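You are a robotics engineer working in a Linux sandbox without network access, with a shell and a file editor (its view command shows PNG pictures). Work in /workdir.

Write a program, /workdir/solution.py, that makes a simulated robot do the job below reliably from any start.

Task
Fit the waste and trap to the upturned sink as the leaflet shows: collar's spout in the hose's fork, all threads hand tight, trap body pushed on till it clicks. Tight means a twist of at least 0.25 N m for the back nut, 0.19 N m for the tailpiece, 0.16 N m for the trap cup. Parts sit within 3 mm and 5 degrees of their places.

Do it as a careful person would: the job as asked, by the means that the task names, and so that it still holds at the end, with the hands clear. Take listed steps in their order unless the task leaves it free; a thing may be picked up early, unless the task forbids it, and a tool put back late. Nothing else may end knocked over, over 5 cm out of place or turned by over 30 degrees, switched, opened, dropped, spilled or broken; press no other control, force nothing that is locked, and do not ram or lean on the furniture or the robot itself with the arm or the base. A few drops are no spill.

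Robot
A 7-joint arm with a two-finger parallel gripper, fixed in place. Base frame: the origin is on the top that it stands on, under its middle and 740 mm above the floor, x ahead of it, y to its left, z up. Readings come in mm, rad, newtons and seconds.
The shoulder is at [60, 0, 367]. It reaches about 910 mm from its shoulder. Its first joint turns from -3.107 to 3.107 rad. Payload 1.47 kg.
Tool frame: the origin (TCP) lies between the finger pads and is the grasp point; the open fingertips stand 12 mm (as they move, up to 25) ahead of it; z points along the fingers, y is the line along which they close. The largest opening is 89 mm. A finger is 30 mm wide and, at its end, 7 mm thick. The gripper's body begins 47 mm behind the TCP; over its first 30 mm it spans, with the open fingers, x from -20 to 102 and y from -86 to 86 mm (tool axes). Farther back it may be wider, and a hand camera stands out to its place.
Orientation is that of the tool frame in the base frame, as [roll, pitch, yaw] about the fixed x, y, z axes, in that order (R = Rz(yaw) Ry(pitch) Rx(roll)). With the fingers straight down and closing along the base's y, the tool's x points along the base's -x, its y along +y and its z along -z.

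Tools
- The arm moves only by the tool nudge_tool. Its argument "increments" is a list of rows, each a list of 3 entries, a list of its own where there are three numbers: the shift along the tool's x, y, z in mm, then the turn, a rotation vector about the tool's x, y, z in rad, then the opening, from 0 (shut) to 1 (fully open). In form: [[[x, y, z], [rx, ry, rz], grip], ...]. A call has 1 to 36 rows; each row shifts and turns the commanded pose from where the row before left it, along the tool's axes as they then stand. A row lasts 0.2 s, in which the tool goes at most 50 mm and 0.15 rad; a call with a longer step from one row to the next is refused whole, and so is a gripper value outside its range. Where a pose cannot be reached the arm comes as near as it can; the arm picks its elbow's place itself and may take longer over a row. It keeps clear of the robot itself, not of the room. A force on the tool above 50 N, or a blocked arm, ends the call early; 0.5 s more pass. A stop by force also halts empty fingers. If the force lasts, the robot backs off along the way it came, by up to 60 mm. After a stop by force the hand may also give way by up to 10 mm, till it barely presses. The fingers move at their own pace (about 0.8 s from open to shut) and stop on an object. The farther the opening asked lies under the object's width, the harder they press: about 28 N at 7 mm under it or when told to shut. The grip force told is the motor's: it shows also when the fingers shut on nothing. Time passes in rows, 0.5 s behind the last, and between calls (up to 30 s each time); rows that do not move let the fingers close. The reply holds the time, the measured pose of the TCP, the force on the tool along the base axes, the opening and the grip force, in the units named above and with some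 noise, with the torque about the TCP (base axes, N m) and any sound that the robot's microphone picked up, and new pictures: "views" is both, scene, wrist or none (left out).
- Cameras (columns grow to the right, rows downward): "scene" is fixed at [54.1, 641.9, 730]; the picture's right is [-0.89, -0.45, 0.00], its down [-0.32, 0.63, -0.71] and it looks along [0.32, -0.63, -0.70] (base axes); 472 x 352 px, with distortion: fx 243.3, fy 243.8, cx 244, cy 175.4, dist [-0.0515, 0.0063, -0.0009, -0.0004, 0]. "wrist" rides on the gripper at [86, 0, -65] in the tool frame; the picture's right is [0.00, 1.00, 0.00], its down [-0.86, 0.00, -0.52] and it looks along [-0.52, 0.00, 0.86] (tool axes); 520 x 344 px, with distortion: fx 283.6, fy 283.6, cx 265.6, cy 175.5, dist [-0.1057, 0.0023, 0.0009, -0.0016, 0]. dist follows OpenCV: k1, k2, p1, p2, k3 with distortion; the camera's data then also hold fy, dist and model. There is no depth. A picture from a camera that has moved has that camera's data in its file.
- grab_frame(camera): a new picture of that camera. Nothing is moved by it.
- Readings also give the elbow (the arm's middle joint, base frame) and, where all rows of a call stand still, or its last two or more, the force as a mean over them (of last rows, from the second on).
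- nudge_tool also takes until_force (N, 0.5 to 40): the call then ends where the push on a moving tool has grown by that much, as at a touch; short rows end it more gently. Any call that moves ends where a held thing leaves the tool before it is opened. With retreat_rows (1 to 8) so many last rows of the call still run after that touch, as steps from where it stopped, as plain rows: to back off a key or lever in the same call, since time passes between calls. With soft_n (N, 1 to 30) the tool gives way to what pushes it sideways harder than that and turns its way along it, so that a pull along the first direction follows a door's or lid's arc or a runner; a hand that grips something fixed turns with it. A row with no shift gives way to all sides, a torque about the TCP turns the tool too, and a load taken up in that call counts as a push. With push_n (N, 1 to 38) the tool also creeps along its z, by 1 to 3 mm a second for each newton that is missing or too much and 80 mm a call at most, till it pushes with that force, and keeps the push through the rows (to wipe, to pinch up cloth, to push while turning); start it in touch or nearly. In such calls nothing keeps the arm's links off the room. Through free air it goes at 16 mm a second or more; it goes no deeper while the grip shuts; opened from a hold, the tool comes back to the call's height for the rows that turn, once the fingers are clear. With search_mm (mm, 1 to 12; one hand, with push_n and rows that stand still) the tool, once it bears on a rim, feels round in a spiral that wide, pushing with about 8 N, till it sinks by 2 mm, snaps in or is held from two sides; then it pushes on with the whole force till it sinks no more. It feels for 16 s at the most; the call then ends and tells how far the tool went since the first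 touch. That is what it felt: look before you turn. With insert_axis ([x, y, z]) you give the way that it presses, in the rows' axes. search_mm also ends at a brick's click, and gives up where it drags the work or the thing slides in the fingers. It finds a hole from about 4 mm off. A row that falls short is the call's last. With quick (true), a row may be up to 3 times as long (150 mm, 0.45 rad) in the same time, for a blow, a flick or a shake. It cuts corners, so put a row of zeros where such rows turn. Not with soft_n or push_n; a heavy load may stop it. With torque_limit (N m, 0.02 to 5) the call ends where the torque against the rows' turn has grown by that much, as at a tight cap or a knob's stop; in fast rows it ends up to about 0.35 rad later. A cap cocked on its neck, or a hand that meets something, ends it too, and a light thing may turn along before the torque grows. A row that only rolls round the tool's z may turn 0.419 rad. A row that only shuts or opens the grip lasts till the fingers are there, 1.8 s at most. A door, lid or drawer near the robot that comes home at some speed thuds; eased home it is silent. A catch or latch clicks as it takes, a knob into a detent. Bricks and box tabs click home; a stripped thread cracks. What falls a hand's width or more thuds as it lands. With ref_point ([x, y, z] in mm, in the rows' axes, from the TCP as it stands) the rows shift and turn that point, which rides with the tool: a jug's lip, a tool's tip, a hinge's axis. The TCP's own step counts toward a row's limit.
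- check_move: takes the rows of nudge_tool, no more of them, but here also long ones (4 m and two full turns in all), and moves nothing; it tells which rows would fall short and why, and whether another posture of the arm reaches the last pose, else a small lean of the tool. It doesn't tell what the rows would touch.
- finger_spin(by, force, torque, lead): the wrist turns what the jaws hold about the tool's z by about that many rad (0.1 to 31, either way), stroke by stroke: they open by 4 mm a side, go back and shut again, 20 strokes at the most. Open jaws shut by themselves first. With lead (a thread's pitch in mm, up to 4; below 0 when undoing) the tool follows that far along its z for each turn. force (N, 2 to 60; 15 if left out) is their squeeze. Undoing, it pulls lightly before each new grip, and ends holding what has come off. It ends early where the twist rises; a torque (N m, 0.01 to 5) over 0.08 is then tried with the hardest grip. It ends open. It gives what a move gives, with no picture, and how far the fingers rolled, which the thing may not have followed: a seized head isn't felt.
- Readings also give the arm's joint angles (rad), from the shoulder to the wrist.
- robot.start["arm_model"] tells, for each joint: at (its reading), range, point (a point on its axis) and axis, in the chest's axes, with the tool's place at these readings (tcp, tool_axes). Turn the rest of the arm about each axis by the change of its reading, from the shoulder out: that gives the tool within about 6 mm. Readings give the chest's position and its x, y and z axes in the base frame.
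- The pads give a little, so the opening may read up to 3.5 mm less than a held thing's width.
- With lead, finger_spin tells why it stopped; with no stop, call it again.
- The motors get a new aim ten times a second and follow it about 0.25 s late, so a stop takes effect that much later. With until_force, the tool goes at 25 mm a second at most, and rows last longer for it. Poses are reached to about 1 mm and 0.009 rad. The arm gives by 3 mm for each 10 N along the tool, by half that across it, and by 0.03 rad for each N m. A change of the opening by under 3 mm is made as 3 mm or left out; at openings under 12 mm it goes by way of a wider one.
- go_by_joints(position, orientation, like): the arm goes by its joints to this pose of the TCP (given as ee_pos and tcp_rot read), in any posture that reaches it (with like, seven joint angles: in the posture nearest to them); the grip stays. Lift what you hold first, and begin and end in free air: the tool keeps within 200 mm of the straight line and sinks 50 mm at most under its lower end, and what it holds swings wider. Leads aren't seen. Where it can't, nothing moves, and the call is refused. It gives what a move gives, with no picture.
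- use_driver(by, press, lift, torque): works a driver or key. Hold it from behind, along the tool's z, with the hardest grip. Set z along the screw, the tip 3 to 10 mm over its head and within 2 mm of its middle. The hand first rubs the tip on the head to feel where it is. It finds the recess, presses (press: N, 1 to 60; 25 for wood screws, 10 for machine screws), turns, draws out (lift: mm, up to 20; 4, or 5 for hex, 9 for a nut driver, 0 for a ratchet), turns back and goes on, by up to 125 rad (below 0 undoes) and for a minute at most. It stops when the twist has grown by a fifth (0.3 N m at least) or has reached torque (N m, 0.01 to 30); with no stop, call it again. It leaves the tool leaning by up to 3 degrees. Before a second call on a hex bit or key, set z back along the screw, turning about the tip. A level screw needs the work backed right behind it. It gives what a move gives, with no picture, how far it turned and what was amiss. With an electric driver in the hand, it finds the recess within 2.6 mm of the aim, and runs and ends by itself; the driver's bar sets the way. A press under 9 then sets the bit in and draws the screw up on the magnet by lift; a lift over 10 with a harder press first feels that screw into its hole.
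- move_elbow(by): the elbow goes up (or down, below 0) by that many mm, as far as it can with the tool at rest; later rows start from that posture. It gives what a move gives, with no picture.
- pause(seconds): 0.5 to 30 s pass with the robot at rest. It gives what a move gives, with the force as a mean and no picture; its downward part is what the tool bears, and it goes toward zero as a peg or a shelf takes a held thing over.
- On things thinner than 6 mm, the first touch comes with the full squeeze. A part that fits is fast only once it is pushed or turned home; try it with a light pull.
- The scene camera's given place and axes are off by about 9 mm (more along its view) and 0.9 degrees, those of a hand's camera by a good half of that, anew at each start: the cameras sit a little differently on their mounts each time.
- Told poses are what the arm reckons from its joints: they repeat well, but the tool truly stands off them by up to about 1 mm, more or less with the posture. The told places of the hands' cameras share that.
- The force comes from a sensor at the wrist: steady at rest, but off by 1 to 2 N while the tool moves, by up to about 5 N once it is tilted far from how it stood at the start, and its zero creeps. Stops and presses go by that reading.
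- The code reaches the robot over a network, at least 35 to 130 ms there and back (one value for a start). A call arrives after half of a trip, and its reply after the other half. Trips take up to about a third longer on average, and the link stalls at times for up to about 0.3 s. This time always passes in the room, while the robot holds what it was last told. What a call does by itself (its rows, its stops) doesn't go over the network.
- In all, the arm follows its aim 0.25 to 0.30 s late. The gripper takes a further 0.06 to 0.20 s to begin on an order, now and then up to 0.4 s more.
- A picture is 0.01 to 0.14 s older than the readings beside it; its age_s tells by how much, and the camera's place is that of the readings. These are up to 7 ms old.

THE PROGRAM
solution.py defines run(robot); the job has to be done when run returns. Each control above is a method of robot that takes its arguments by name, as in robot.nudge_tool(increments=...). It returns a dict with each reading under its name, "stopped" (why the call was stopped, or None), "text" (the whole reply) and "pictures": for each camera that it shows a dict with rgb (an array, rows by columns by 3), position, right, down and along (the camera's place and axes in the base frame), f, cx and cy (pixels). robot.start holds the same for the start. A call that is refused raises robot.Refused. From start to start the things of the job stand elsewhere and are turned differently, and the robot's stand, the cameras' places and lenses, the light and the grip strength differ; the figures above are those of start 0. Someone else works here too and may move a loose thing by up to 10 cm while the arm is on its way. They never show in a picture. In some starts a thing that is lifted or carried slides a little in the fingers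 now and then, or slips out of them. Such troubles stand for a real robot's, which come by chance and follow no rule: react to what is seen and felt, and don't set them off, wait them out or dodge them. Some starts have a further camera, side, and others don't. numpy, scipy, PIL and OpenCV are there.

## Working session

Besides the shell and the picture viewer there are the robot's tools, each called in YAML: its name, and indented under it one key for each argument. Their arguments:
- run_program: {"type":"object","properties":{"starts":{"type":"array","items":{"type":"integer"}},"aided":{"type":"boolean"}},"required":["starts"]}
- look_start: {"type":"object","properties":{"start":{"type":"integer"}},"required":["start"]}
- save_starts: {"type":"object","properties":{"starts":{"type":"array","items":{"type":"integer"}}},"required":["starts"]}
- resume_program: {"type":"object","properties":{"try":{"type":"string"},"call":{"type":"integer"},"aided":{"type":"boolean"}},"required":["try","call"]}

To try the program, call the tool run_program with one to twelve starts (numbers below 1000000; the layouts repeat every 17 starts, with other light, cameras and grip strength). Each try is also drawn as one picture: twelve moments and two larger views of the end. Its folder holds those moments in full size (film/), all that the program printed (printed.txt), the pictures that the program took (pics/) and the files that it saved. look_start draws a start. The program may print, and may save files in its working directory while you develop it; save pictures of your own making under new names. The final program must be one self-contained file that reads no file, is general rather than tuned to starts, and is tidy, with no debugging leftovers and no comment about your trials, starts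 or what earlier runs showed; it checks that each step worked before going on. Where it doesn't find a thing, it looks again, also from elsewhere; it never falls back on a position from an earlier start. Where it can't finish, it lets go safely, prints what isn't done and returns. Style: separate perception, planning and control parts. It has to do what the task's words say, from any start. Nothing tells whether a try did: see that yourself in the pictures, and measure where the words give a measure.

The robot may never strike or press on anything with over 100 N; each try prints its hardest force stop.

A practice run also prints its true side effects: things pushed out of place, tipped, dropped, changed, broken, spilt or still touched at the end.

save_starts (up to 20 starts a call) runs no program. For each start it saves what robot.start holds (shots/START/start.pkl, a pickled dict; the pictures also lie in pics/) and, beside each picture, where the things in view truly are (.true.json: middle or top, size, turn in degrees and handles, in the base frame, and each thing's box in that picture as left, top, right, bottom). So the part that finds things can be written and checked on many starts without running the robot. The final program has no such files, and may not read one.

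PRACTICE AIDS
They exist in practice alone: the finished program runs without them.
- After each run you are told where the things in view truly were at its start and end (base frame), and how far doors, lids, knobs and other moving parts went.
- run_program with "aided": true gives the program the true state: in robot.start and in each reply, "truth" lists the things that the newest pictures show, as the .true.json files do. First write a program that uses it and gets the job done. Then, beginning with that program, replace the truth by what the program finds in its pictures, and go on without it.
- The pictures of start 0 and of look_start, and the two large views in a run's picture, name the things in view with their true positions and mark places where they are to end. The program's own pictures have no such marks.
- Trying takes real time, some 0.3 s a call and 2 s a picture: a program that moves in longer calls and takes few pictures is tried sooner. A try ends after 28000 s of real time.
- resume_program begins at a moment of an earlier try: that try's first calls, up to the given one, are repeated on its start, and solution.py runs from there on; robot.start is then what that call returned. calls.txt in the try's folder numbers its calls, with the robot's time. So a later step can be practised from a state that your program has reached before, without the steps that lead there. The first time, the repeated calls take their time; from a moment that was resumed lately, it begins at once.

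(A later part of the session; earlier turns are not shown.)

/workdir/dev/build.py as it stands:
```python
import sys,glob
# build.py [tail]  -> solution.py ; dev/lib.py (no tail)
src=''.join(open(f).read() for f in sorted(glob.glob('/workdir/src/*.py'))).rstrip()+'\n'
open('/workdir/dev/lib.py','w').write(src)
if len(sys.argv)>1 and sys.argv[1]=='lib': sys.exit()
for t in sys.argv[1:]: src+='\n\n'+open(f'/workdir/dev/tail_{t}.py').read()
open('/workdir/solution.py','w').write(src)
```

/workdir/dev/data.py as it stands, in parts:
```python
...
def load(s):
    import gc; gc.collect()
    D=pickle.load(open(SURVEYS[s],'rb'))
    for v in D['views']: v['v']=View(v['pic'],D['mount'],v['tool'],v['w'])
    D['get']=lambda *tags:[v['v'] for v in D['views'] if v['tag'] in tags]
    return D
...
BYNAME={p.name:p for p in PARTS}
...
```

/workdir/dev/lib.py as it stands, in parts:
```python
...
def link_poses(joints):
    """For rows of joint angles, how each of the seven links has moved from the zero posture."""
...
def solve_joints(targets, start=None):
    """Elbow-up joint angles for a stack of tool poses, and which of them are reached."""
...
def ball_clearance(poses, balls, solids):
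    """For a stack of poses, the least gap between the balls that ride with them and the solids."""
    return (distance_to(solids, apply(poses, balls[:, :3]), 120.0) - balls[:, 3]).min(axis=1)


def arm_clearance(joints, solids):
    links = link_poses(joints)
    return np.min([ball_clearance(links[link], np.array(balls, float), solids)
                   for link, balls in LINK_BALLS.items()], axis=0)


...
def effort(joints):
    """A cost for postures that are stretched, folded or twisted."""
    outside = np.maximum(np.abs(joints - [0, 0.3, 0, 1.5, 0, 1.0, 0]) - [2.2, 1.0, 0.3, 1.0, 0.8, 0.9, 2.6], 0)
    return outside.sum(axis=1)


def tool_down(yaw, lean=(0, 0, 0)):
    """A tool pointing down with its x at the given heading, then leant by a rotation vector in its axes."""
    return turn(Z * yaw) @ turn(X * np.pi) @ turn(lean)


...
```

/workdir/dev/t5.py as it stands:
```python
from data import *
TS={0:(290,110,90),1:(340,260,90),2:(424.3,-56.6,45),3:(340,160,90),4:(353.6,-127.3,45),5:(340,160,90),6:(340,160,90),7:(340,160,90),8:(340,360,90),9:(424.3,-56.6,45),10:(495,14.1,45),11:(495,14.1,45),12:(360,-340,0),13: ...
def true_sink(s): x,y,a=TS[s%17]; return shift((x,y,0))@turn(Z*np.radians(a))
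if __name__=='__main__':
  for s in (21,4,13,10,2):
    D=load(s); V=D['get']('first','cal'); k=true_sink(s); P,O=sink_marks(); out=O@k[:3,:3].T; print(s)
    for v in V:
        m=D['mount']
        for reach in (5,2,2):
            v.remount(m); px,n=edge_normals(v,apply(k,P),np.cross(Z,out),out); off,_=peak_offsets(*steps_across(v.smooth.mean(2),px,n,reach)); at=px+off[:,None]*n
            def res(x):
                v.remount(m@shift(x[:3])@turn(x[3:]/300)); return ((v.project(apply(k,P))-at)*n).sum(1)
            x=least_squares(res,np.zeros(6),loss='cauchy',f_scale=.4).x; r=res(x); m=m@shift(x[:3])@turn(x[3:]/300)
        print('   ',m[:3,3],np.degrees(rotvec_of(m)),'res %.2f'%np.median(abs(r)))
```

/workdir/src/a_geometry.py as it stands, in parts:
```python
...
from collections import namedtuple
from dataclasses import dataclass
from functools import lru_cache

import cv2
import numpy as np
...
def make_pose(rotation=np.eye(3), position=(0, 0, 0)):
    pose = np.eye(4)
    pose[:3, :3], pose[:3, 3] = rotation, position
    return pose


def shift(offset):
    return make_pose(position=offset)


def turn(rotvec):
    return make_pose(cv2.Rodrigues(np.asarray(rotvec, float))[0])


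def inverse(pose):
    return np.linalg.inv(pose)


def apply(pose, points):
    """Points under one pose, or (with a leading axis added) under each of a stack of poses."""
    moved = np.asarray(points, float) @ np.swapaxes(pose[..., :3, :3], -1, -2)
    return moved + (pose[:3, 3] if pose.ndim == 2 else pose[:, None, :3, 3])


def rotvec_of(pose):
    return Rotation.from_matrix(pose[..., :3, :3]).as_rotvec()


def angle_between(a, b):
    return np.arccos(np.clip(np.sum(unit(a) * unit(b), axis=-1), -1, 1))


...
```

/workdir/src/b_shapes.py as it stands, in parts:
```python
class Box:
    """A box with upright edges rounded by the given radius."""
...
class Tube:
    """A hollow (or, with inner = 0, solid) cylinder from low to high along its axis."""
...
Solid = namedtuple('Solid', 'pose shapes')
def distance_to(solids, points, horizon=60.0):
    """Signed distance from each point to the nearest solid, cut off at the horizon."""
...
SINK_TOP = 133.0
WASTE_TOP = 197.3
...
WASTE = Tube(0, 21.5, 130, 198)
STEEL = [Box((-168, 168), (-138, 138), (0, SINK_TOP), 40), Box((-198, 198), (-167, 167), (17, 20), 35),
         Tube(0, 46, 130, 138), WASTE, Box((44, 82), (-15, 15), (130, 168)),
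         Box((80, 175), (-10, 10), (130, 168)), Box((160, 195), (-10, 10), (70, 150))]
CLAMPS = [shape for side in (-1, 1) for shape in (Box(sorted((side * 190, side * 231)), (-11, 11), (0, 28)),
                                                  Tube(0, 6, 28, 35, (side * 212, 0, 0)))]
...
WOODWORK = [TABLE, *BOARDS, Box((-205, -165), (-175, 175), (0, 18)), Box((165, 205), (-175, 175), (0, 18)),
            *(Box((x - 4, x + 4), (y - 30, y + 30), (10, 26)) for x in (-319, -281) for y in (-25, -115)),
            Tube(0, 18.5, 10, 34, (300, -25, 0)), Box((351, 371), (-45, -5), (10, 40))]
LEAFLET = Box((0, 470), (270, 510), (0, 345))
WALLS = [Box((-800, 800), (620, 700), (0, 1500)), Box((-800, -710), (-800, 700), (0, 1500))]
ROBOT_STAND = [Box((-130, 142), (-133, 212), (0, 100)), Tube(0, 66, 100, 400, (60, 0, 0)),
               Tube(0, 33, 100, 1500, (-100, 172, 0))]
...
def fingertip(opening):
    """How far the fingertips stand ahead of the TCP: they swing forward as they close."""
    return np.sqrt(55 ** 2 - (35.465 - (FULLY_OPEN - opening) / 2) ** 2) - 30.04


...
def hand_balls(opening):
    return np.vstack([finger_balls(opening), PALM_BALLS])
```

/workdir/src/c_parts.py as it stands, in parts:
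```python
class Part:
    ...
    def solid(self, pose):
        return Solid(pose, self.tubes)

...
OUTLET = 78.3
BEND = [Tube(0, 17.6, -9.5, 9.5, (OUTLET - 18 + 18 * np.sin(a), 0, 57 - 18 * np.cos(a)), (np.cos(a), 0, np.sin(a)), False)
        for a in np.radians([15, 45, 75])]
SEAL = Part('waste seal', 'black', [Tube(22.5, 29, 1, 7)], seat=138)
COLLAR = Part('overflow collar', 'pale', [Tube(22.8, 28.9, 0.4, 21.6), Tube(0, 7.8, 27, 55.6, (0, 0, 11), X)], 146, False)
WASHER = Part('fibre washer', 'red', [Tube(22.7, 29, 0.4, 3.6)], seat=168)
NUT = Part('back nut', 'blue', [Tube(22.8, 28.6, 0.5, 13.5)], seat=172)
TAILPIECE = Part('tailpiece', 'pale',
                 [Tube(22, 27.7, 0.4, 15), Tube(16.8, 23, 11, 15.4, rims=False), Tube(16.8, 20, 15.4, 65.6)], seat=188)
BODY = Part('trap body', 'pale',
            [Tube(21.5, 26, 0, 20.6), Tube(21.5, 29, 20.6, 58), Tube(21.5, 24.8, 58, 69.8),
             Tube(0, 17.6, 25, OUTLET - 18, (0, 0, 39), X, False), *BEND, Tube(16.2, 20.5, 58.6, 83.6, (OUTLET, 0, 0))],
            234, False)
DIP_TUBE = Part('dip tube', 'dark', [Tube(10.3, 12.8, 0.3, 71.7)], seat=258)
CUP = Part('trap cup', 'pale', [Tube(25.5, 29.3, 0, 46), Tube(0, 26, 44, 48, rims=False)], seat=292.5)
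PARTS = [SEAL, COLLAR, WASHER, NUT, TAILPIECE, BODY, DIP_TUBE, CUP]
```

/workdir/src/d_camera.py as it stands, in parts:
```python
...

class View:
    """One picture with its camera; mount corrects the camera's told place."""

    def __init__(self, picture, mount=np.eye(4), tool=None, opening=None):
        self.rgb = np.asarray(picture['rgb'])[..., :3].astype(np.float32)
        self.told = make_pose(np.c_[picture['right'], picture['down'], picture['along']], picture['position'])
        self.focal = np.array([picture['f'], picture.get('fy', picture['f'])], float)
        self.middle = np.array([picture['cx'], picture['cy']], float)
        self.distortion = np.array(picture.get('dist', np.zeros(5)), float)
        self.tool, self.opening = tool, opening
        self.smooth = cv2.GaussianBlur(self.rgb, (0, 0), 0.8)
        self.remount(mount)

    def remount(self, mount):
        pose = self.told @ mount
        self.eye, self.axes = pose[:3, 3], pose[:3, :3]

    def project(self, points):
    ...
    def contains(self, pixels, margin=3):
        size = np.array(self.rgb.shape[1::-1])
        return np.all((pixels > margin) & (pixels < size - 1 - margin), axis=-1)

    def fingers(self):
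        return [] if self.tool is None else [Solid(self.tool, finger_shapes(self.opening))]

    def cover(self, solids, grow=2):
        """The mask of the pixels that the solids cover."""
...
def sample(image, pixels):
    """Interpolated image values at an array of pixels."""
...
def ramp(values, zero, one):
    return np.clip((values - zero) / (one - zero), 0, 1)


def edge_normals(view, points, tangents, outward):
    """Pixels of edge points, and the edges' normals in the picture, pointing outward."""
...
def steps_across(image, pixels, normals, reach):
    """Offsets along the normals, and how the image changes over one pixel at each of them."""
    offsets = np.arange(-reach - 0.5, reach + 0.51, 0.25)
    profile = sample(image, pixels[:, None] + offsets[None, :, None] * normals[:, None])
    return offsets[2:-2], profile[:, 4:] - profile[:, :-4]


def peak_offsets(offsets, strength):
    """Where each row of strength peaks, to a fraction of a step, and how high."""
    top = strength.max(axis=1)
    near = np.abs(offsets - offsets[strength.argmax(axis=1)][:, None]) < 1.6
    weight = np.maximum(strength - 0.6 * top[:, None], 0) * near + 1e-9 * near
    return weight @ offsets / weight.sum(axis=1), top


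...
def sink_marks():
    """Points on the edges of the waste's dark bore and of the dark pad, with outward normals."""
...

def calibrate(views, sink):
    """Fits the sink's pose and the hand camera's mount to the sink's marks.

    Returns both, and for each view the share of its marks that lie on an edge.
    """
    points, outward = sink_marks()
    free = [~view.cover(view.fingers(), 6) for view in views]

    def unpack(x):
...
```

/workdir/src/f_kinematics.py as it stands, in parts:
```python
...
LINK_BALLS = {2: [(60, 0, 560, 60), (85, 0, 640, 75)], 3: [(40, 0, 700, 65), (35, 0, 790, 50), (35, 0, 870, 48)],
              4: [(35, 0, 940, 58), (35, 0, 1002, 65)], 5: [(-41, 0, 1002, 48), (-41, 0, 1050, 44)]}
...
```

View /workdir/v/a.png

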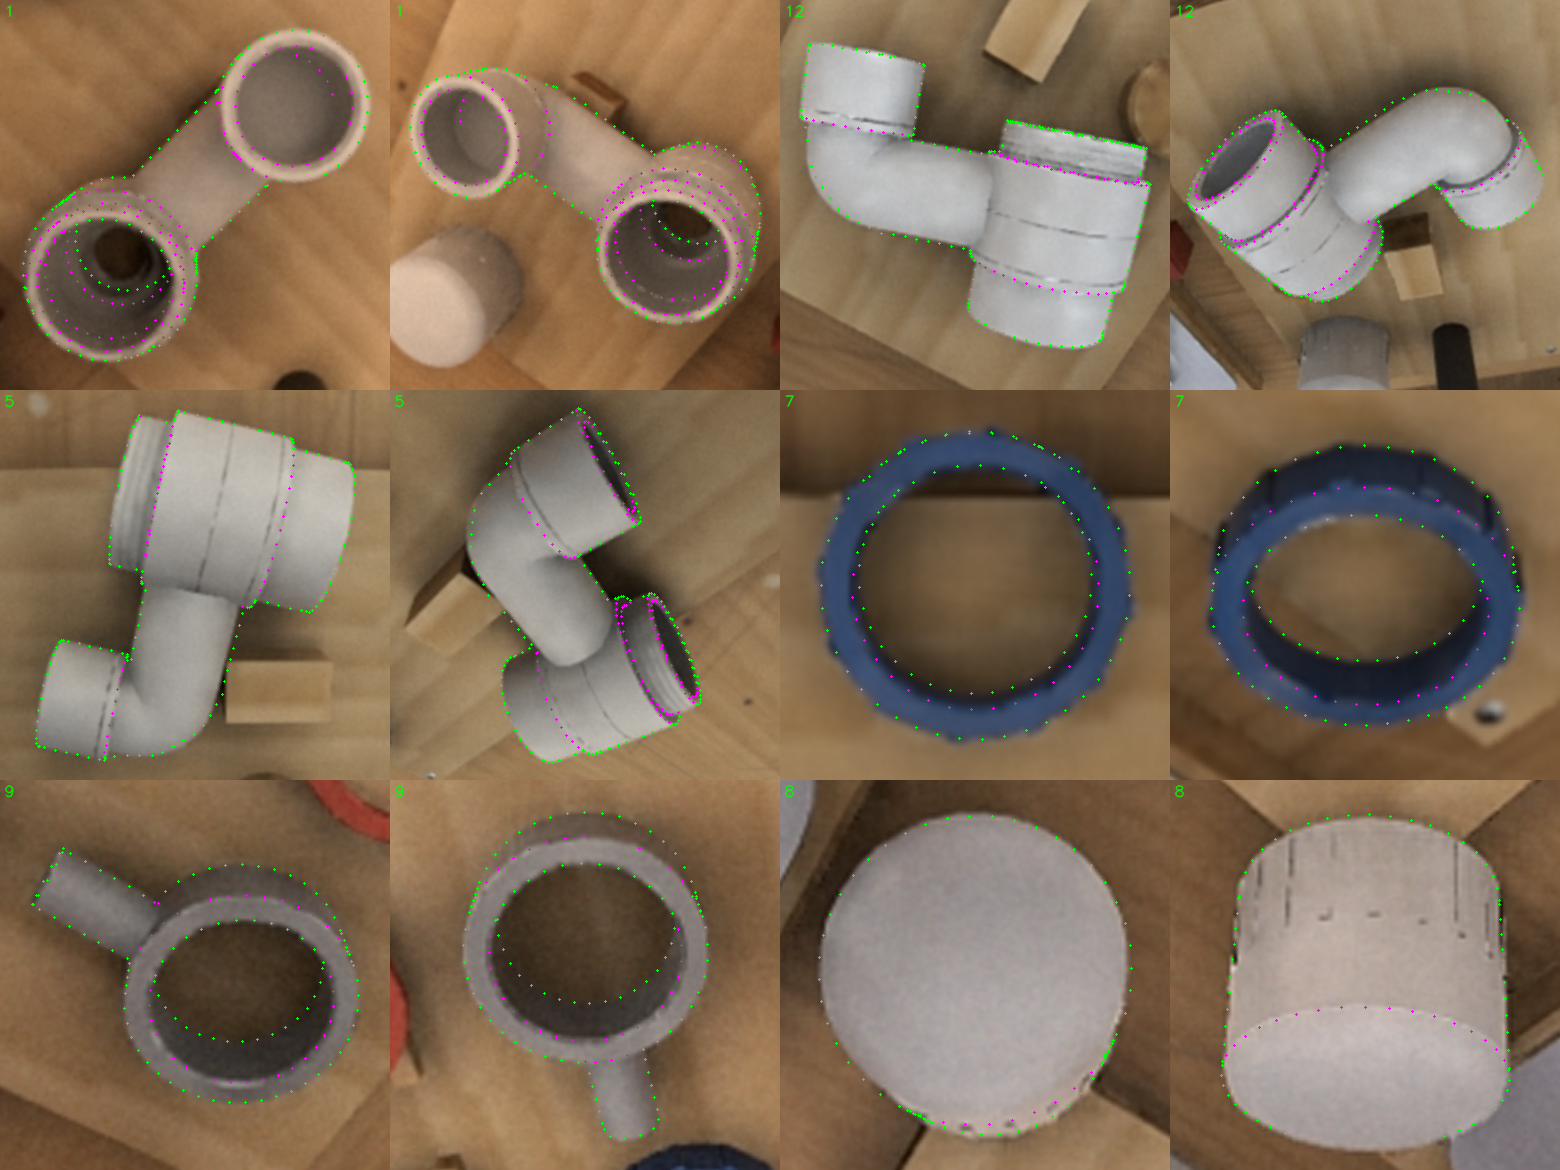

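```bash
cd /workdir && python3 - <<'E'
f='src/c_parts.py'; s=open(f).read()
s=s.replace("""            [Tube(21.5, 26, 0, 20.6), Tube(21.5, 29, 20.6, 58), Tube(21.5, 24.8, 58, 69.8),
             Tube(0, 17.6, 25, OUTLET - 18, (0, 0, 39), X, False), *BEND, Tube(16.2, 20.5, 58.6, 83.6, (OUTLET, 0, 0))],
            234, False)""","""            [Tube(21.5, 26, 0, 21.5), Tube(14, 24, 20, 30, rims=False), Tube(23, 29, 20.6, 58), Tube(21.5, 24.8, 29, 69.8),
             Tube(0, 17.6, 25, OUTLET - 18, (0, 0, 39), X, False), *BEND, Tube(16.2, 20.5, 58.6, 83.6, (OUTLET, 0, 0))],
            234, False)""")
open(f,'w').write(s)

f='src/d_camera.py'; s=open(f).read()
s=s.replace('''    """One picture with its camera; mount corrects the camera's told place."""

    def __init__(self, picture, mount=np.eye(4), tool=None, opening=None):
        self.rgb = np.asarray(picture['rgb'])[..., :3].astype(np.float32)
        self.told = make_pose(np.c_[picture['right'], picture['down'], picture['along']], picture['position'])
''','''    """One picture with its camera. The hand camera's comes with the tool's pose and the camera's mount on it."""

    def __init__(self, picture, mount=None, tool=None, opening=None):
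        self.rgb = np.asarray(picture['rgb'])[..., :3].astype(np.float32)
''')
s=s.replace('''        self.remount(mount)

    def remount(self, mount):
        pose = self.told @ mount
        self.eye, self.axes = pose[:3, 3], pose[:3, :3]
''','''        self.stand_at(told_place(picture) if tool is None else tool @ mount)

    def stand_at(self, pose):
        self.eye, self.axes = pose[:3, 3], pose[:3, :3]
''')
s=s.replace('''class View:''','''def told_place(picture):
    axes = Rotation.from_matrix(np.c_[picture['right'], picture['down'], picture['along']]).as_matrix()
    return make_pose(axes, picture['position'])


class View:''')
i=s.index('def calibrate')
s=s[:i]+'''def calibrate(views, weights, sink, told_mount, mount):
    """Fits the sink's pose and the hand camera's mount to the sink's marks, starting from the given ones.

    The sink may lean a little about the waste's top meanwhile, which takes up the arm's own error there.
    Returns the sink's pose, the mount, and for each view the share of its marks that lie on an edge.
    """
    points, outward = sink_marks()
    free = [(~view.cover(view.fingers(), 6)).astype(np.float32) for view in views]

    def level_sink(x):
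        return sink @ shift((x[0], x[1], 0)) @ turn(Z * x[2] / 100)

    def mounted(x):
        return told_mount @ shift(x[5:8]) @ turn(x[8:] / 300)

    def arrange(x):
        for view in views:
            view.stand_at(view.tool @ mounted(x))
        return level_sink(x) @ shift(Z * WASTE_TOP) @ turn((x[3] / 300, x[4] / 300, 0)) @ shift(-Z * WASTE_TOP)

    def misses(x, edges):
        placed = apply(arrange(x), points)
        return [np.sum((view.project(placed[keep]) - at) * normals, axis=1)
                for view, (keep, at, normals) in zip(views, edges)]

    def residuals(x, edges):
        return np.concatenate([weight * miss for weight, miss in zip(weights, misses(x, edges))] + [x * stiffness])

    stiffness = np.array([0.02] * 3 + [0.2] * 2 + [0.05] * 3 + [0.2] * 3)
    known = inverse(told_mount) @ mount
    x = np.r_[np.zeros(5), known[:3, 3], 300 * rotvec_of(known)]
    for reach in (16, 10, 5, 3, 2, 2):
        pose, edges = arrange(x), []
        out = outward @ pose[:3, :3].T
        for view, clear in zip(views, free):
            pixels, normals = edge_normals(view, apply(pose, points), np.cross(Z, out), out)
            offset, _ = peak_offsets(*steps_across(view.smooth.mean(axis=2), pixels, normals, reach))
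            keep = view.contains(pixels, 6) & (sample(clear, pixels) > 0.5)
            edges.append((keep, (pixels + offset[:, None] * normals)[keep], normals[keep]))
        x = least_squares(residuals, x, args=(edges,), loss='cauchy', f_scale=reach / 5).x
    return level_sink(x), mounted(x), [np.sum(np.abs(miss) < 1) / max(len(miss), 50) for miss in misses(x, edges)]


'''
open(f,'w').write(s)
E
cat > src/g_grasps.py <<'E'
Hold = namedtuple('Hold', 'point width bites leans sides', defaults=[(0,)])
UPRIGHT, STEEP = (0, 15, 30), (0, 15, 30, 45, 60, 75, 90)

# Where each part may be held: a point on an axis, the width there, how far the fingertips may reach
# past that point, how far the tool may lean off the axis (degrees), and how far beside the axis it stands.
# The seal is too soft for a grip across it, so it is pinched by its wall.
HOLDS = {
    SEAL: [Hold((0, 0, 4), 11.5, (2.5, 1), (0,), (-22.9, 22.9))],
    COLLAR: [Hold((0, 0, 11), 57, (7, 2), UPRIGHT)],
    WASHER: [Hold((0, 0, 2), 57, (3.5, 2, 1), (0, 15))],
    NUT: [Hold((0, 0, 7), 56.5, (4, 1), UPRIGHT)],
    TAILPIECE: [Hold((0, 0, 48), 39, (12, 6), STEEP)],
    BODY: [Hold((0, 0, 50), 57, (14,), (0,)), Hold((OUTLET, 0, 73), 40, (10, 5), STEEP)],
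    DIP_TUBE: [Hold((0, 0, 62), 25, (9, 4), STEEP)],
    CUP: [Hold((0, 0, 32), 57.5, (13, 6), STEEP)],
}
REVERSIBLE = (SEAL, WASHER, NUT, DIP_TUBE)
PLAY = 11.0
HOVER = 75.0
LIFT = 90.0
ENTRY_GAP = 22.0

# pose: the tool in the part's frame; final: whether the part can be fitted in this grasp
Grasp = namedtuple('Grasp', 'pose width final cost')


def opening_for(width):
    """The opening with which the fingers go around, and let go of, a thing of that width."""
    return max(width + PLAY, 27)


@lru_cache(maxsize=None)
def grasps_on(part):
    """All grasps of the part in which the hand touches it with the pads alone."""
    grasps = []
    for hold in HOLDS[part]:
        leans = np.radians(sorted({sign * lean for lean in hold.leans for sign in (-1, 1)}))
        options = []
        for heading, lean, side, (rank, bite) in product(np.radians(np.arange(0, 360, 15)), leans, hold.sides,
                                                         enumerate(hold.bites)):
            pose = (shift(hold.point) @ tool_down(heading) @ shift(Y * side) @ turn(Y * lean)
                    @ shift(Z * (bite - fingertip(hold.width))))
            final = (lean == 0 and hold is HOLDS[part][0]) or part is DIP_TUBE
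            options.append(Grasp(pose, hold.width, final, 0.7 * rank + 0.5 * abs(lean) + 4 * (not final)))
        poses = np.array([grasp.pose for grasp in options])
        gaps = np.min([ball_clearance(poses @ shift(-Z * back), hand_balls(opening_for(hold.width)), [part.solid(np.eye(4))])
                       for back in (0, 15, 30)], axis=0)
        grasps += [grasp for grasp, gap in zip(options, gaps) if gap > 2.5]
    return grasps


def part_balls(part):
    """Balls (x, y, z, radius) that about cover the part."""
    return np.c_[part.inside[:40], np.full(40, 3.0)]


class Bench:
    """What is known of the bench: where the sink, the loose parts and the fitted parts are."""

    def __init__(self, sink):
        self.sink, self.loose, self.fitted = sink, {}, {}

    def fixtures(self):
        return [Solid(self.sink, STEEL + CLAMPS + WOODWORK + WALLS + [LEAFLET]), Solid(np.eye(4), ROBOT_STAND)]

    def parts(self, without=None):
        return [part.solid(pose) for part, pose in {**self.loose, **self.fitted}.items() if part is not without]

    def solids(self, without=None):
        return self.fixtures() + self.parts(without)

    def blockers(self, part):
        """What may hide the part from the camera."""
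        return [Solid(self.sink, SIGHT_BLOCKERS), Solid(np.eye(4), ROBOT_STAND)] + self.parts(part)

    def entry(self, part):
        """The middle of the rim that the part has to go over or into."""
        host = {BODY: TAILPIECE, DIP_TUBE: BODY, CUP: BODY}.get(part)
        return apply(self.fitted[host], Z * host.height) if host else apply(self.sink, Z * WASTE_TOP)

    def seat(self, part):
        return make_pose(self.sink[:3, :3], (*self.entry(part)[:2], part.seat))

    def places(self, part, final):
        """Where the part may go: its seat, or else a spot to stand on while the hand takes it anew."""
        if final and not part.round:
            return self.seat(part)[None]
        spots = [self.seat(part)] if final or part is BODY else [self.sink @ shift(spot) for spot in RESTING_SPOTS]
        if not final and part is not BODY:
            gaps = distance_to(self.parts(part), np.array([spot[:3, 3] + 20 * Z for spot in spots]), 90.0)
            spots = [spot for spot, gap in zip(spots, gaps) if gap > 70]
        headings = np.linspace(0, 2 * np.pi, 24 if len(spots) == 1 else 12, endpoint=False)
        return np.array([spot @ turn(Z * heading) for spot in spots for heading in headings]).reshape(-1, 4, 4)

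    def rise(self, part, final):
        """How far above its place the part is brought before it is lowered."""
        return ENTRY_GAP + (self.entry(part)[2] - part.seat if final or part is BODY else 15)


Placing = namedtuple('Placing', 'place joints cost')


def plan_placing(bench, part, grasp):
    """The best place for a part held in that grasp, with the posture above it; None if there is none."""
    places = bench.places(part, grasp.final)
    if not len(places):
        return None
    tools, rise = places @ grasp.pose, bench.rise(part, grasp.final)
    solids, balls = bench.solids(part), hand_balls(opening_for(grasp.width))
    gaps = np.min([ball_clearance(shift(Z * up) @ tools @ shift(-Z * back), balls, solids)
                   for up, back in ((3, 0), (3, 30), (rise / 2, 0))], axis=0)
    above, reached = solve_joints(shift(Z * rise) @ tools)
    down, also = solve_joints(tools, above)
    arm_gaps = arm_clearance(down, solids)
    costs = effort(above) + effort(down) + ramp(gaps, 8, 0) + ramp(arm_gaps, 40, 10) + 0.5 * (1 + tools[:, 2, 2])
    costs += 0.2 * np.abs(above[:, 6] + 2.4) * (grasp.final and part in THREADS) + 0.03 * np.abs(above[:, 6])
    costs[~(reached & also) | (gaps < 1) | (arm_gaps < 10)] = np.inf
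    best = costs.argmin()
    return Placing(places[best], above[best], costs[best]) if np.isfinite(costs[best]) else None


Picking = namedtuple('Picking', 'pose grasp joints cost')


def plan_picking(bench, part, pose, tried):
    """The best grasp of a loose part, with the posture from which to go down to it; None if there is none.

    Tool poses near those already tried in vain come last.
    """
    flip = shift(part.centre) @ turn(X * np.pi) @ shift(-part.centre)
    poses = [option for option in [pose] + [pose @ flip] * (part in REVERSIBLE) if option[2, 2] > -0.6 or part.height > 30]
    options = [(option, grasp) for option in poses for grasp in grasps_on(part) if (option @ grasp.pose)[2, 2] < -0.15]
    if not options:
        return None
    tools = np.array([option @ grasp.pose for option, grasp in options])
    widths = np.array([grasp.width for _, grasp in options])
    solids, gaps = bench.solids(part), np.zeros(len(options))
    for width in set(widths):
        some, balls = tools[widths == width], hand_balls(opening_for(width))
        way = [some @ shift(-Z * back) for back in (0, 12, 35, HOVER)] + [shift(Z * up) @ some for up in (20, 55)]
        gaps[widths == width] = np.min([ball_clearance(step, balls, solids) for step in way], axis=0)
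    costs = np.array([grasp.cost for _, grasp in options]) + 1.5 * ramp(gaps, 7, 0) + 0.7 * (1 + tools[:, 2, 2])
    for tool in tried:
        costs += 2 * ramp(np.linalg.norm(rotvec_of(inverse(tool) @ tools), axis=1), 0.8, 0)
    free = np.flatnonzero(gaps > 0.2)
    if not len(free):
        return None
    hover, reached = solve_joints(tools[free] @ shift(-Z * HOVER))
    for stop in (tools[free], shift(Z * LIFT) @ tools[free]):
        joints, also = solve_joints(stop, hover)
        arm_gaps = arm_clearance(joints, solids)
        reached &= also & (arm_gaps > 10)
        costs[free] += effort(joints) + 0.5 * ramp(arm_gaps, 40, 10)
    best, placings = None, {}
    for index, joints in sorted(zip(free[reached], hover[reached]), key=lambda pair: costs[pair[0]]):
        if best and costs[index] > best.cost or len(placings) > 40:
            break
        option, grasp = options[index]
        key = tuple(np.round(grasp.pose[2] if part.round else grasp.pose.ravel(), 2))
        if key not in placings:
            placings[key] = plan_placing(bench, part, grasp)
        if placings[key] and (best is None or costs[index] + placings[key].cost < best.cost):
            best = Picking(option, grasp, joints, costs[index] + placings[key].cost)
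    return best


E
python3 - <<'E'
f='/workdir/src/a_geometry.py'; s=open(f).read()
s=s.replace('from dataclasses import dataclass\n','').replace('from functools import lru_cache\n','from functools import lru_cache\nfrom itertools import product\n'); open(f,'w').write(s)
f='/workdir/src/b_shapes.py'; s=open(f).read()
s=s.replace("""LEAFLET = Box""","""SIGHT_BLOCKERS = [Box((-150, 150), (-120, 120), (0, SINK_TOP), 40), WASTE, *STEEL[4:], *CLAMPS]
RESTING_SPOTS = [(-385, -110, 18), (-385, -25, 18), (-385, 65, 18), (390, -110, 18), (390, 65, 18), (-108, 0, SINK_TOP)]
LEAFLET = Box"""); open(f,'w').write(s)
f='/workdir/src/c_parts.py'; s=open(f).read()
s=s.rstrip()+'''

# For each threaded part: how far it travels along its thread, and the twist to which it is tightened (N m).
# The tailpiece is made tighter than the cup, which twists against it.
Thread = namedtuple('Thread', 'travel twist')
THREADS = {NUT: Thread(12, 0.45), TAILPIECE: Thread(9, 0.5), CUP: Thread(9, 0.27)}
PITCH = 3.0


'''; open(f,'w').write(s)
E
python3 dev/build.py lib; cd dev; cat > t20.py <<'E'
from t5 import *
P={}
for f in ('10','32'): P.update(pickle.load(open(f'/workdir/v/poses{f}.pkl','rb')))
for s in eval(sys.argv[1]):
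    b=Bench(true_sink(s)); b.loose={p:P[s,p.name] for p in PARTS}; row='%2d'%s
    if s==11: b.loose[TAILPIECE]=b.sink@shift((-258,-200,10))@turn(X*.38)
    for p in PARTS:
        t=time.time(); k=plan_picking(b,p,b.loose[p],[]); t=time.time()-t
        if k is None: row+='|   NONE       '
        else:
            tool=k.pose@k.grasp.pose; lean=np.degrees(angle_between(k.grasp.pose[:3,2],-Z))
            gap=ball_clearance(tool[None],hand_balls(opening_for(k.grasp.width)),b.solids(p))[0]
            row+='|%s%2.0f %2.0f %3.1f %2.0f'%(' ' if k.grasp.final else '*',lean,np.degrees(angle_between(tool[:3,2],-Z)),k.cost,gap)
        if t>5: row+='(%ds)'%t
        del b.loose[p]; b.fitted[p]=b.seat(p)
    print(row,flush=True)
E
export OMP_NUM_THREADS=1; time (python3 t20.py "range(9)" > /tmp/a.txt &  python3 t20.py "range(9,17)" > /tmp/b.txt; wait); cat /tmp/a.txt /tmp/b.txt
```

```text
 0|   NONE       |*15 15 5.5  9|*15 14 5.7  6|*15 17 5.8  6|  0  1 1.4 37|* 0 48 4.3  9| 15 14 0.2 51|  0  1 0.5 21
 1|   NONE       |  0  0 0.3  6|  0  2 0.1  8|*15 18 6.0  5|  0  0 0.1 18|  0  0 0.0 28|  0  1 0.0 48|  0  1 0.1 20
 2|   NONE       |  0  0 0.3  7|  0  2 0.1  7|*15 17 5.6  6|  0  1 0.8 37|*30 63 5.3 11|  0  1 0.0 13|*30 14 4.4 18
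 3|   NONE       |  0  0 0.5  7|  0 13 1.3  3|  0  3 1.7  6|  0 22 0.4 35|*60 41 5.0  8|  0  0 0.0 34|  0  0 0.1 20
 4|   NONE       |  0  1 0.7  6|  0  2 0.5  8|  0  3 1.8  5|  0  1 0.4 37|   NONE       | 45 22 1.4  9|  0  0 0.4 20
 5|   NONE       |  0  1 0.5  7|  0 13 1.2  3|  0  3 1.7  6|  0  0 0.7 38|*60 31 5.8  7|  0  1 0.0  9|  0  2 0.1 18
 6|   NONE       |  0 14 0.5  9|  0  3 0.5  7|  0  3 1.1  4|*60 44 5.1  9|   NONE       | 15 15 0.2  9|  0  1 0.1 20
 7|   NONE       |  0  0 0.7  6|  0  1 0.4  8|*15 17 5.8  5|  0 26 0.4 35|  0  0 0.1 34| 75 18 2.9  5|  0  1 0.1 20
 8|   NONE       |  0  1 1.7  2|  0  1 0.0  7|*15 18 6.0  5|*30 30 4.5 32|*60 37 5.8 13| 30 30 0.8 37|  0 18 0.6 19
 9|   NONE       |  0  0 0.5  5|  0  3 0.3  6|  0  2 0.8  6|  0  0 0.1 30|  0  0 0.0 26|  0  0 0.1  8|  0  2 0.1 19
10|   NONE       |  0  0 0.5  7|  0  2 1.0  3|*15 17 5.8  6|*45 45 4.7 22|   NONE       |  0  1 0.0 22|*30 31 4.4 16
11|   NONE       |  0  1 0.8  5|  0 18 0.6  4|*15 17 5.7  6|  0 22 0.1 39|  0  1 0.0 14| 15 15 0.2 50|  0  2 0.1  7
12|   NONE       |  0  1 0.2  6|  0  1 0.0  8|  0  3 1.3  5|  0  1 0.5 18|   NONE       | 30 30 0.8 20|*30 30 4.5 16
13|   NONE       |  0  1 0.8  5|  0  1 0.3  8|  0  3 0.9  4|*75 25 6.1  8|*60 30 5.6  8| 15 15 0.2  7|  0  1 0.1 12
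14|   NONE       |  0  1 0.7  6|  0 11 3.0  2|*15 17 6.3  4|*45 45 5.1 22|   NONE       |  0  1 0.0 15|   NONE       
15|   NONE       |  0  0 0.7  6|  0 11 2.0  0|   NONE       |  0  1 0.8 38|*90 21 6.3  7| 30 40 2.4  1|  0 19 3.2  1
16|   NONE       |  0  2 0.8  5|  0 10 1.1  3|  0  3 0.5  7|  0  1 0.2 20|*45 41 5.4  7|  0  1 0.0 16|  0  1 0.1 20
real	0m31.240s
user	0m57.429s
sys	0m1.274s
```

```bash
cd /workdir/dev; cat > t21.py <<'E'
from t5 import *
P={}
for f in ('10','32'): P.update(pickle.load(open(f'/workdir/v/poses{f}.pkl','rb')))
for s,name in eval(sys.argv[1]):
    b=Bench(true_sink(s)); part=BYNAME[name]; k=PARTS.index(part)
    b.loose={p:P[s,p.name] for p in PARTS[k:]}
    for p in PARTS[:k]: b.fitted[p]=b.seat(p)
    pose=b.loose[part]; G=[g for g in grasps_on(part) if (pose@g.pose)[2,2]<-.15]
    if part in (NUT,COLLAR): G=[g for g in G if g.final]
    tools=np.array([pose@g.pose for g in G]); solids=b.solids(part)
    gaps=np.array([min(ball_clearance(np.array([t@shift(-Z*k) for k in (0,12,35,75)]+[shift(Z*u)@t for u in (20,55)]),hand_balls(opening_for(g.width)),solids)) for t,g in zip(tools,G)])
    q,r=solve_joints(tools@shift(-Z*75)); q2,r2=solve_joints(tools,q); q3,r3=solve_joints(shift(Z*90)@tools,q); ag=arm_clearance(q2,solids)
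    ok=(gaps>.2)&r&r2&r3&(ag>10)
    print(s,name,len(G),'gap ok',(gaps>.2).sum(),'max %.1f'%gaps.max(),'reach',r.sum(),r2.sum(),r3.sum(),'arm',(ag>10).sum(),'all',ok.sum(),q[0],q2[0])
    print('   place',[(plan_placing(b,part,G[i]) is not None) for i in np.flatnonzero(ok)[:8]])
E
python3 t21.py "[(0,'overflow collar'),(1,'back nut'),(15,'back nut'),(4,'trap body'),(6,'trap body'),(10,'trap body'),(12,'trap body'),(14,'trap body'),(14,'trap cup')]"; python3 - <<'E'
from t5 import *
import re
for s in (0,1):
    print(open(glob.glob(f'/workdir/runs/02*_start{s}/printed.txt')[0]).read()[:300])
D=pickle.load(open('/workdir/shots/18/start.pkl','rb'))
print([ (j['range']) for j in D['arm_model']['joints']] if 'joints' in D['arm_model'] else D['arm_model'])
E
```

```text
0 overflow collar 28 gap ok 28 max 11.7 reach 26 26 26 arm 28 all 26 [-0.81  0.28  0.    2.39  0.01  0.48 -2.92] [-0.81  0.5   0.    2.36  0.02  0.29 -2.92]
   place [False, False, False, False, False, False, False, False]
1 back nut 48 gap ok 48 max 8.5 reach 0 0 0 arm 48 all 0 [-0.26 -0.4  -0.    2.95  0.04  0.46  1.61] [-0.39  0.2   0.28  2.95  0.53 -0.06  1.26]
   place []
15 back nut 48 gap ok 0 max -5.0 reach 0 0 0 arm 48 all 0 [-0.74 -1.3  -0.23  2.95 -0.41  0.87  0.86] [-2.9  -1.3  -0.52  2.95 -0.35  2.13 -1.16]
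   place []
4 trap body 162 gap ok 1 max 0.2 reach 124 130 138 arm 0 all 0 [ 1.12  1.74 -0.34  0.46 -0.48  2.09 -1.98] [ 1.12  1.43 -0.29  1.12 -0.53  1.76 -1.82]
   place []
6 trap body 162 gap ok 4 max 2.0 reach 5 5 8 arm 113 all 0 [ 0.44  1.87  0.57  0.2   0.64  1.55 -0.15] [ 0.53  1.9   0.94  0.2   0.32  1.43 -0.13]
   place []
10 trap body 183 gap ok 8 max 10.8 reach 111 121 117 arm 84 all 0 [-0.29  1.38  0.3   0.64  0.19  2.03 -0.94] [-0.31  1.54  0.46  0.64  0.1   2.09 -0.84]
   place []
12 trap body 167 gap ok 18 max 8.3 reach 0 0 0 arm 76 all 0 [-0.06  1.3  -0.27  0.63 -0.17  1.85 -2.22] [-0.05  1.45 -0.41  0.63 -0.09  1.9  -2.29]
   place []
14 trap body 167 gap ok 0 max -2.1 reach 130 135 142 arm 18 all 0 [ 0.72  1.78  0.52  0.23  0.4   1.96 -0.58] [ 0.79  1.86  0.8   0.23  0.19  1.92 -0.54]
   place []
14 trap cup 528 gap ok 219 max 24.8 reach 181 184 188 arm 150 all 0 [ 1.57  1.56 -0.24  0.69 -1.14  1.34 -0.95] [ 1.42  1.77 -0.3   0.37 -1.11  1.29 -1.07]
   place []
[312. 116.] [296. 104.] [295.7 105.8] [np.float64(1.0)]
sink [289.35 109.91] [ 0.    0.   89.89] mount [-0.7   5.09 14.01] [0.35 0.07 0.12] [1.   1.   1.   1.   0.95] 25.9
103.5 27

[348. 268.] [340. 260.] [340.  263.6] [np.float64(1.0)]
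sink [339.47 259.6 ] [ 0.    0.   89.95] mount [ 2.12  1.69 -6.19] [ 0.31 -0.46 -0.24] [1.   1.   1.   0.85 0.97] 19.3
99.4 27

{'at': [0.67056, -0.20403, 0.10228, 2.06228, 0.02339, 1.28317, -2.37504], 'range': [[-3.05433, 3.05433], [-2.02458, 2.05949], [-3.05433, 3.05433], [-0.05236, 3.15905], [-3.05433, 3.05433], [-1.65806, 3.10669], [-3.05433, 3.05433]], 'point': [[60.0, 0.0, 0.0], [60.0, 0.0, 0.0], [13.5, -36.9, 287.0], [50.2, -0.9, 297.5], [302.0, 242.8, 274.4], [302.0, 242.8, 274.4], [356.7, 295.4, 177.3]], 'axis': [[0.0, 0.0, 1.0], [-0.6214, 0.7835, 0.0], [-0.1587, -0.1259, 0.9793], [-0.6964, 0.7174, -0.0207], [0.692, 0.6635, -0.2845], [-0.6918, 0.7221, 0.0017], [-0.0018, 0.0006, -1.0]], 'slides': [False, False, False, False, False, False, False], 'tcp': [356.4, 295.5, 27.5], 'tool_axes': [[-1.0, 0.0026, 0.0018], [0.0026, 1.0, 0.0006], [-0.0018, 0.0006, -1.0]]}
```

```bash
cd /workdir/dev; cat > t22.py <<'E'
from t5 import *
b=Bench(true_sink(0)); g=[g for g in grasps_on(COLLAR) if g.final][3]
tools=b.seat(COLLAR)[None]@g.pose; q,r=solve_joints(tools); print(q,r,arm_clearance(q,b.solids()))
L=link_poses(q)
for link,balls in LINK_BALLS.items():
    for ball in balls: print(link,ball,apply(L[link][0],ball[:3]),[round(float(ball_clearance(L[link],np.array([ball],float),[s])[0])) for s in b.solids()])
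print(ball_clearance(tools,hand_balls(68),b.solids()))
for g in grasps_on(COLLAR):
    if g.final:
        t=b.seat(COLLAR)[None]@g.pose; print(np.degrees(np.arctan2(g.pose[1,0],g.pose[0,0])).round(),ball_clearance(t,hand_balls(68),b.solids()),solve_joints(t),solve_joints(shift(Z*73)@t)[1])
E
python3 t22.py; grep -n "joint" /workdir/runs/012_start35/printed.txt | head -3; python3 - <<'E'
import pickle,numpy as np,glob
for f in sorted(glob.glob('/workdir/runs/02[012]_*/views.pkl')):
    D=pickle.load(open(f,'rb')); q=np.array([v['q'] for v in D['views']]); print(f[-18:-10],q[:,3].max().round(2),end='; ')
E
```

```text
[[ 0.45 -0.48 -0.    2.95 -0.    0.64 -1.39]] [False] [45.]
2 (60, 0, 560, 60) [-20.3  -38.4  538.25] [60, 60]
2 (85, 0, 640, 75) [-33.57 -44.75 620.76] [45, 45]
3 (40, 0, 700, 65) [ 53.78  -2.98 664.94] [55, 55]
3 (35, 0, 790, 50) [107.79  22.86 597.55] [70, 70]
3 (35, 0, 870, 48) [152.66  44.32 534.89] [72, 72]
4 (35, 0, 940, 58) [191.92  63.09 480.07] [62, 55]
4 (35, 0, 1002, 65) [226.7   79.72 431.51] [55, 55]
5 (-41, 0, 1002, 48) [295.55 112.66 433.78] [72, 72]
5 (-41, 0, 1050, 44) [296.78 113.24 385.8 ] [76, 76]
[12.5]
0.0 [12.5] (array([[ 0.45, -0.46, -0.  ,  2.95, -0.  ,  0.62, -1.12]]), array([False])) [ True]
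0.0 [12.5] (array([[ 0.45, -0.48,  0.  ,  2.95, -0.  ,  0.64, -1.12]]), array([False])) [ True]
15.0 [12.5] (array([[ 0.45, -0.46,  0.  ,  2.95,  0.  ,  0.62, -1.39]]), array([False])) [ True]
15.0 [12.5] (array([[ 0.45, -0.48, -0.  ,  2.95, -0.  ,  0.64, -1.39]]), array([False])) [ True]
30.0 [12.5] (array([[ 0.45, -0.46, -0.  ,  2.95, -0.  ,  0.62, -1.65]]), array([False])) [ True]
30.0 [12.5] (array([[ 0.45, -0.48,  0.  ,  2.95,  0.  ,  0.64, -1.65]]), array([False])) [ True]
45.0 [6.11] (array([[ 0.45, -0.46,  0.  ,  2.95,  0.  ,  0.62, -1.91]]), array([False])) [ True]
45.0 [6.45] (array([[ 0.45, -0.48,  0.  ,  2.95,  0.  ,  0.64, -1.91]]), array([False])) [ True]
135.0 [6.11] (array([[ 0.45, -0.46,  0.  ,  2.95,  0.  ,  0.62,  2.8 ]]), array([False])) [ True]
135.0 [6.45] (array([[ 0.45, -0.48,  0.  ,  2.95,  0.  ,  0.64,  2.8 ]]), array([False])) [ True]
150.0 [12.5] (array([[ 0.45, -0.46,  0.  ,  2.95,  0.  ,  0.62,  2.54]]), array([False])) [ True]
150.0 [12.5] (array([[ 0.45, -0.48,  0.  ,  2.95,  0.  ,  0.64,  2.54]]), array([False])) [ True]
165.0 [12.5] (array([[ 0.45, -0.46, -0.  ,  2.95,  0.  ,  0.62,  2.28]]), array([False])) [ True]
165.0 [12.5] (array([[ 0.45, -0.48,  0.  ,  2.95,  0.  ,  0.64,  2.28]]), array([False])) [ True]
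180.0 [12.5] (array([[ 0.45, -0.46,  0.  ,  2.95,  0.  ,  0.62,  2.02]]), array([False])) [ True]
180.0 [12.5] (array([[ 0.45, -0.48, -0.  ,  2.95, -0.  ,  0.64,  2.02]]), array([False])) [ True]
-165.0 [12.5] (array([[ 0.45, -0.46, -0.  ,  2.95,  0.  ,  0.62,  1.76]]), array([False])) [ True]
-165.0 [12.5] (array([[ 0.45, -0.48, -0.  ,  2.95, -0.  ,  0.64,  1.76]]), array([False])) [ True]
-150.0 [12.5] (array([[ 0.45, -0.46, -0.  ,  2.95, -0.  ,  0.62,  1.49]]), array([False])) [ True]
-150.0 [12.5] (array([[ 0.45, -0.48, -0.  ,  2.95, -0.  ,  0.64,  1.49]]), array([False])) [ True]
-135.0 [6.11] (array([[ 0.45, -0.46, -0.  ,  2.95, -0.  ,  0.62,  1.23]]), array([False])) [ True]
-135.0 [6.45] (array([[ 0.45, -0.48, -0.  ,  2.95, -0.  ,  0.64,  1.23]]), array([False])) [ True]
-45.0 [6.11] (array([[ 0.45, -0.46,  0.  ,  2.95, -0.  ,  0.62, -0.34]]), array([False])) [ True]
-45.0 [6.45] (array([[ 0.45, -0.48,  0.  ,  2.95, -0.  ,  0.64, -0.34]]), array([False])) [ True]
-30.0 [12.5] (array([[ 0.45, -0.46, -0.  ,  2.95, -0.  ,  0.62, -0.6 ]]), array([False])) [ True]
-30.0 [12.5] (array([[ 0.45, -0.48, -0.  ,  2.95, -0.  ,  0.64, -0.6 ]]), array([False])) [ True]
-15.0 [12.5] (array([[ 0.45, -0.46, -0.  ,  2.95, -0.  ,  0.62, -0.86]]), array([False])) [ True]
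-15.0 [12.5] (array([[ 0.45, -0.48, -0.  ,  2.95, -0.  ,  0.64, -0.86]]), array([False])) [ True]
0_start0 2.88; _start10 2.92; 1_start1 2.9; _start11 2.81; _start12 2.66; _start13 2.76; 1_start2 2.86; 1_start3 2.95; 1_start4 2.88; 1_start5 2.79; 1_start6 2.83; 1_start7 2.82; 1_start8 2.86; 1_start9 2.75; _start14 2.94; _start15 2.86; _start16 2.79; _start17 2.88; _start21 2.69; _start23 2.84; _start30 2.76; _start32 2.86; 
```

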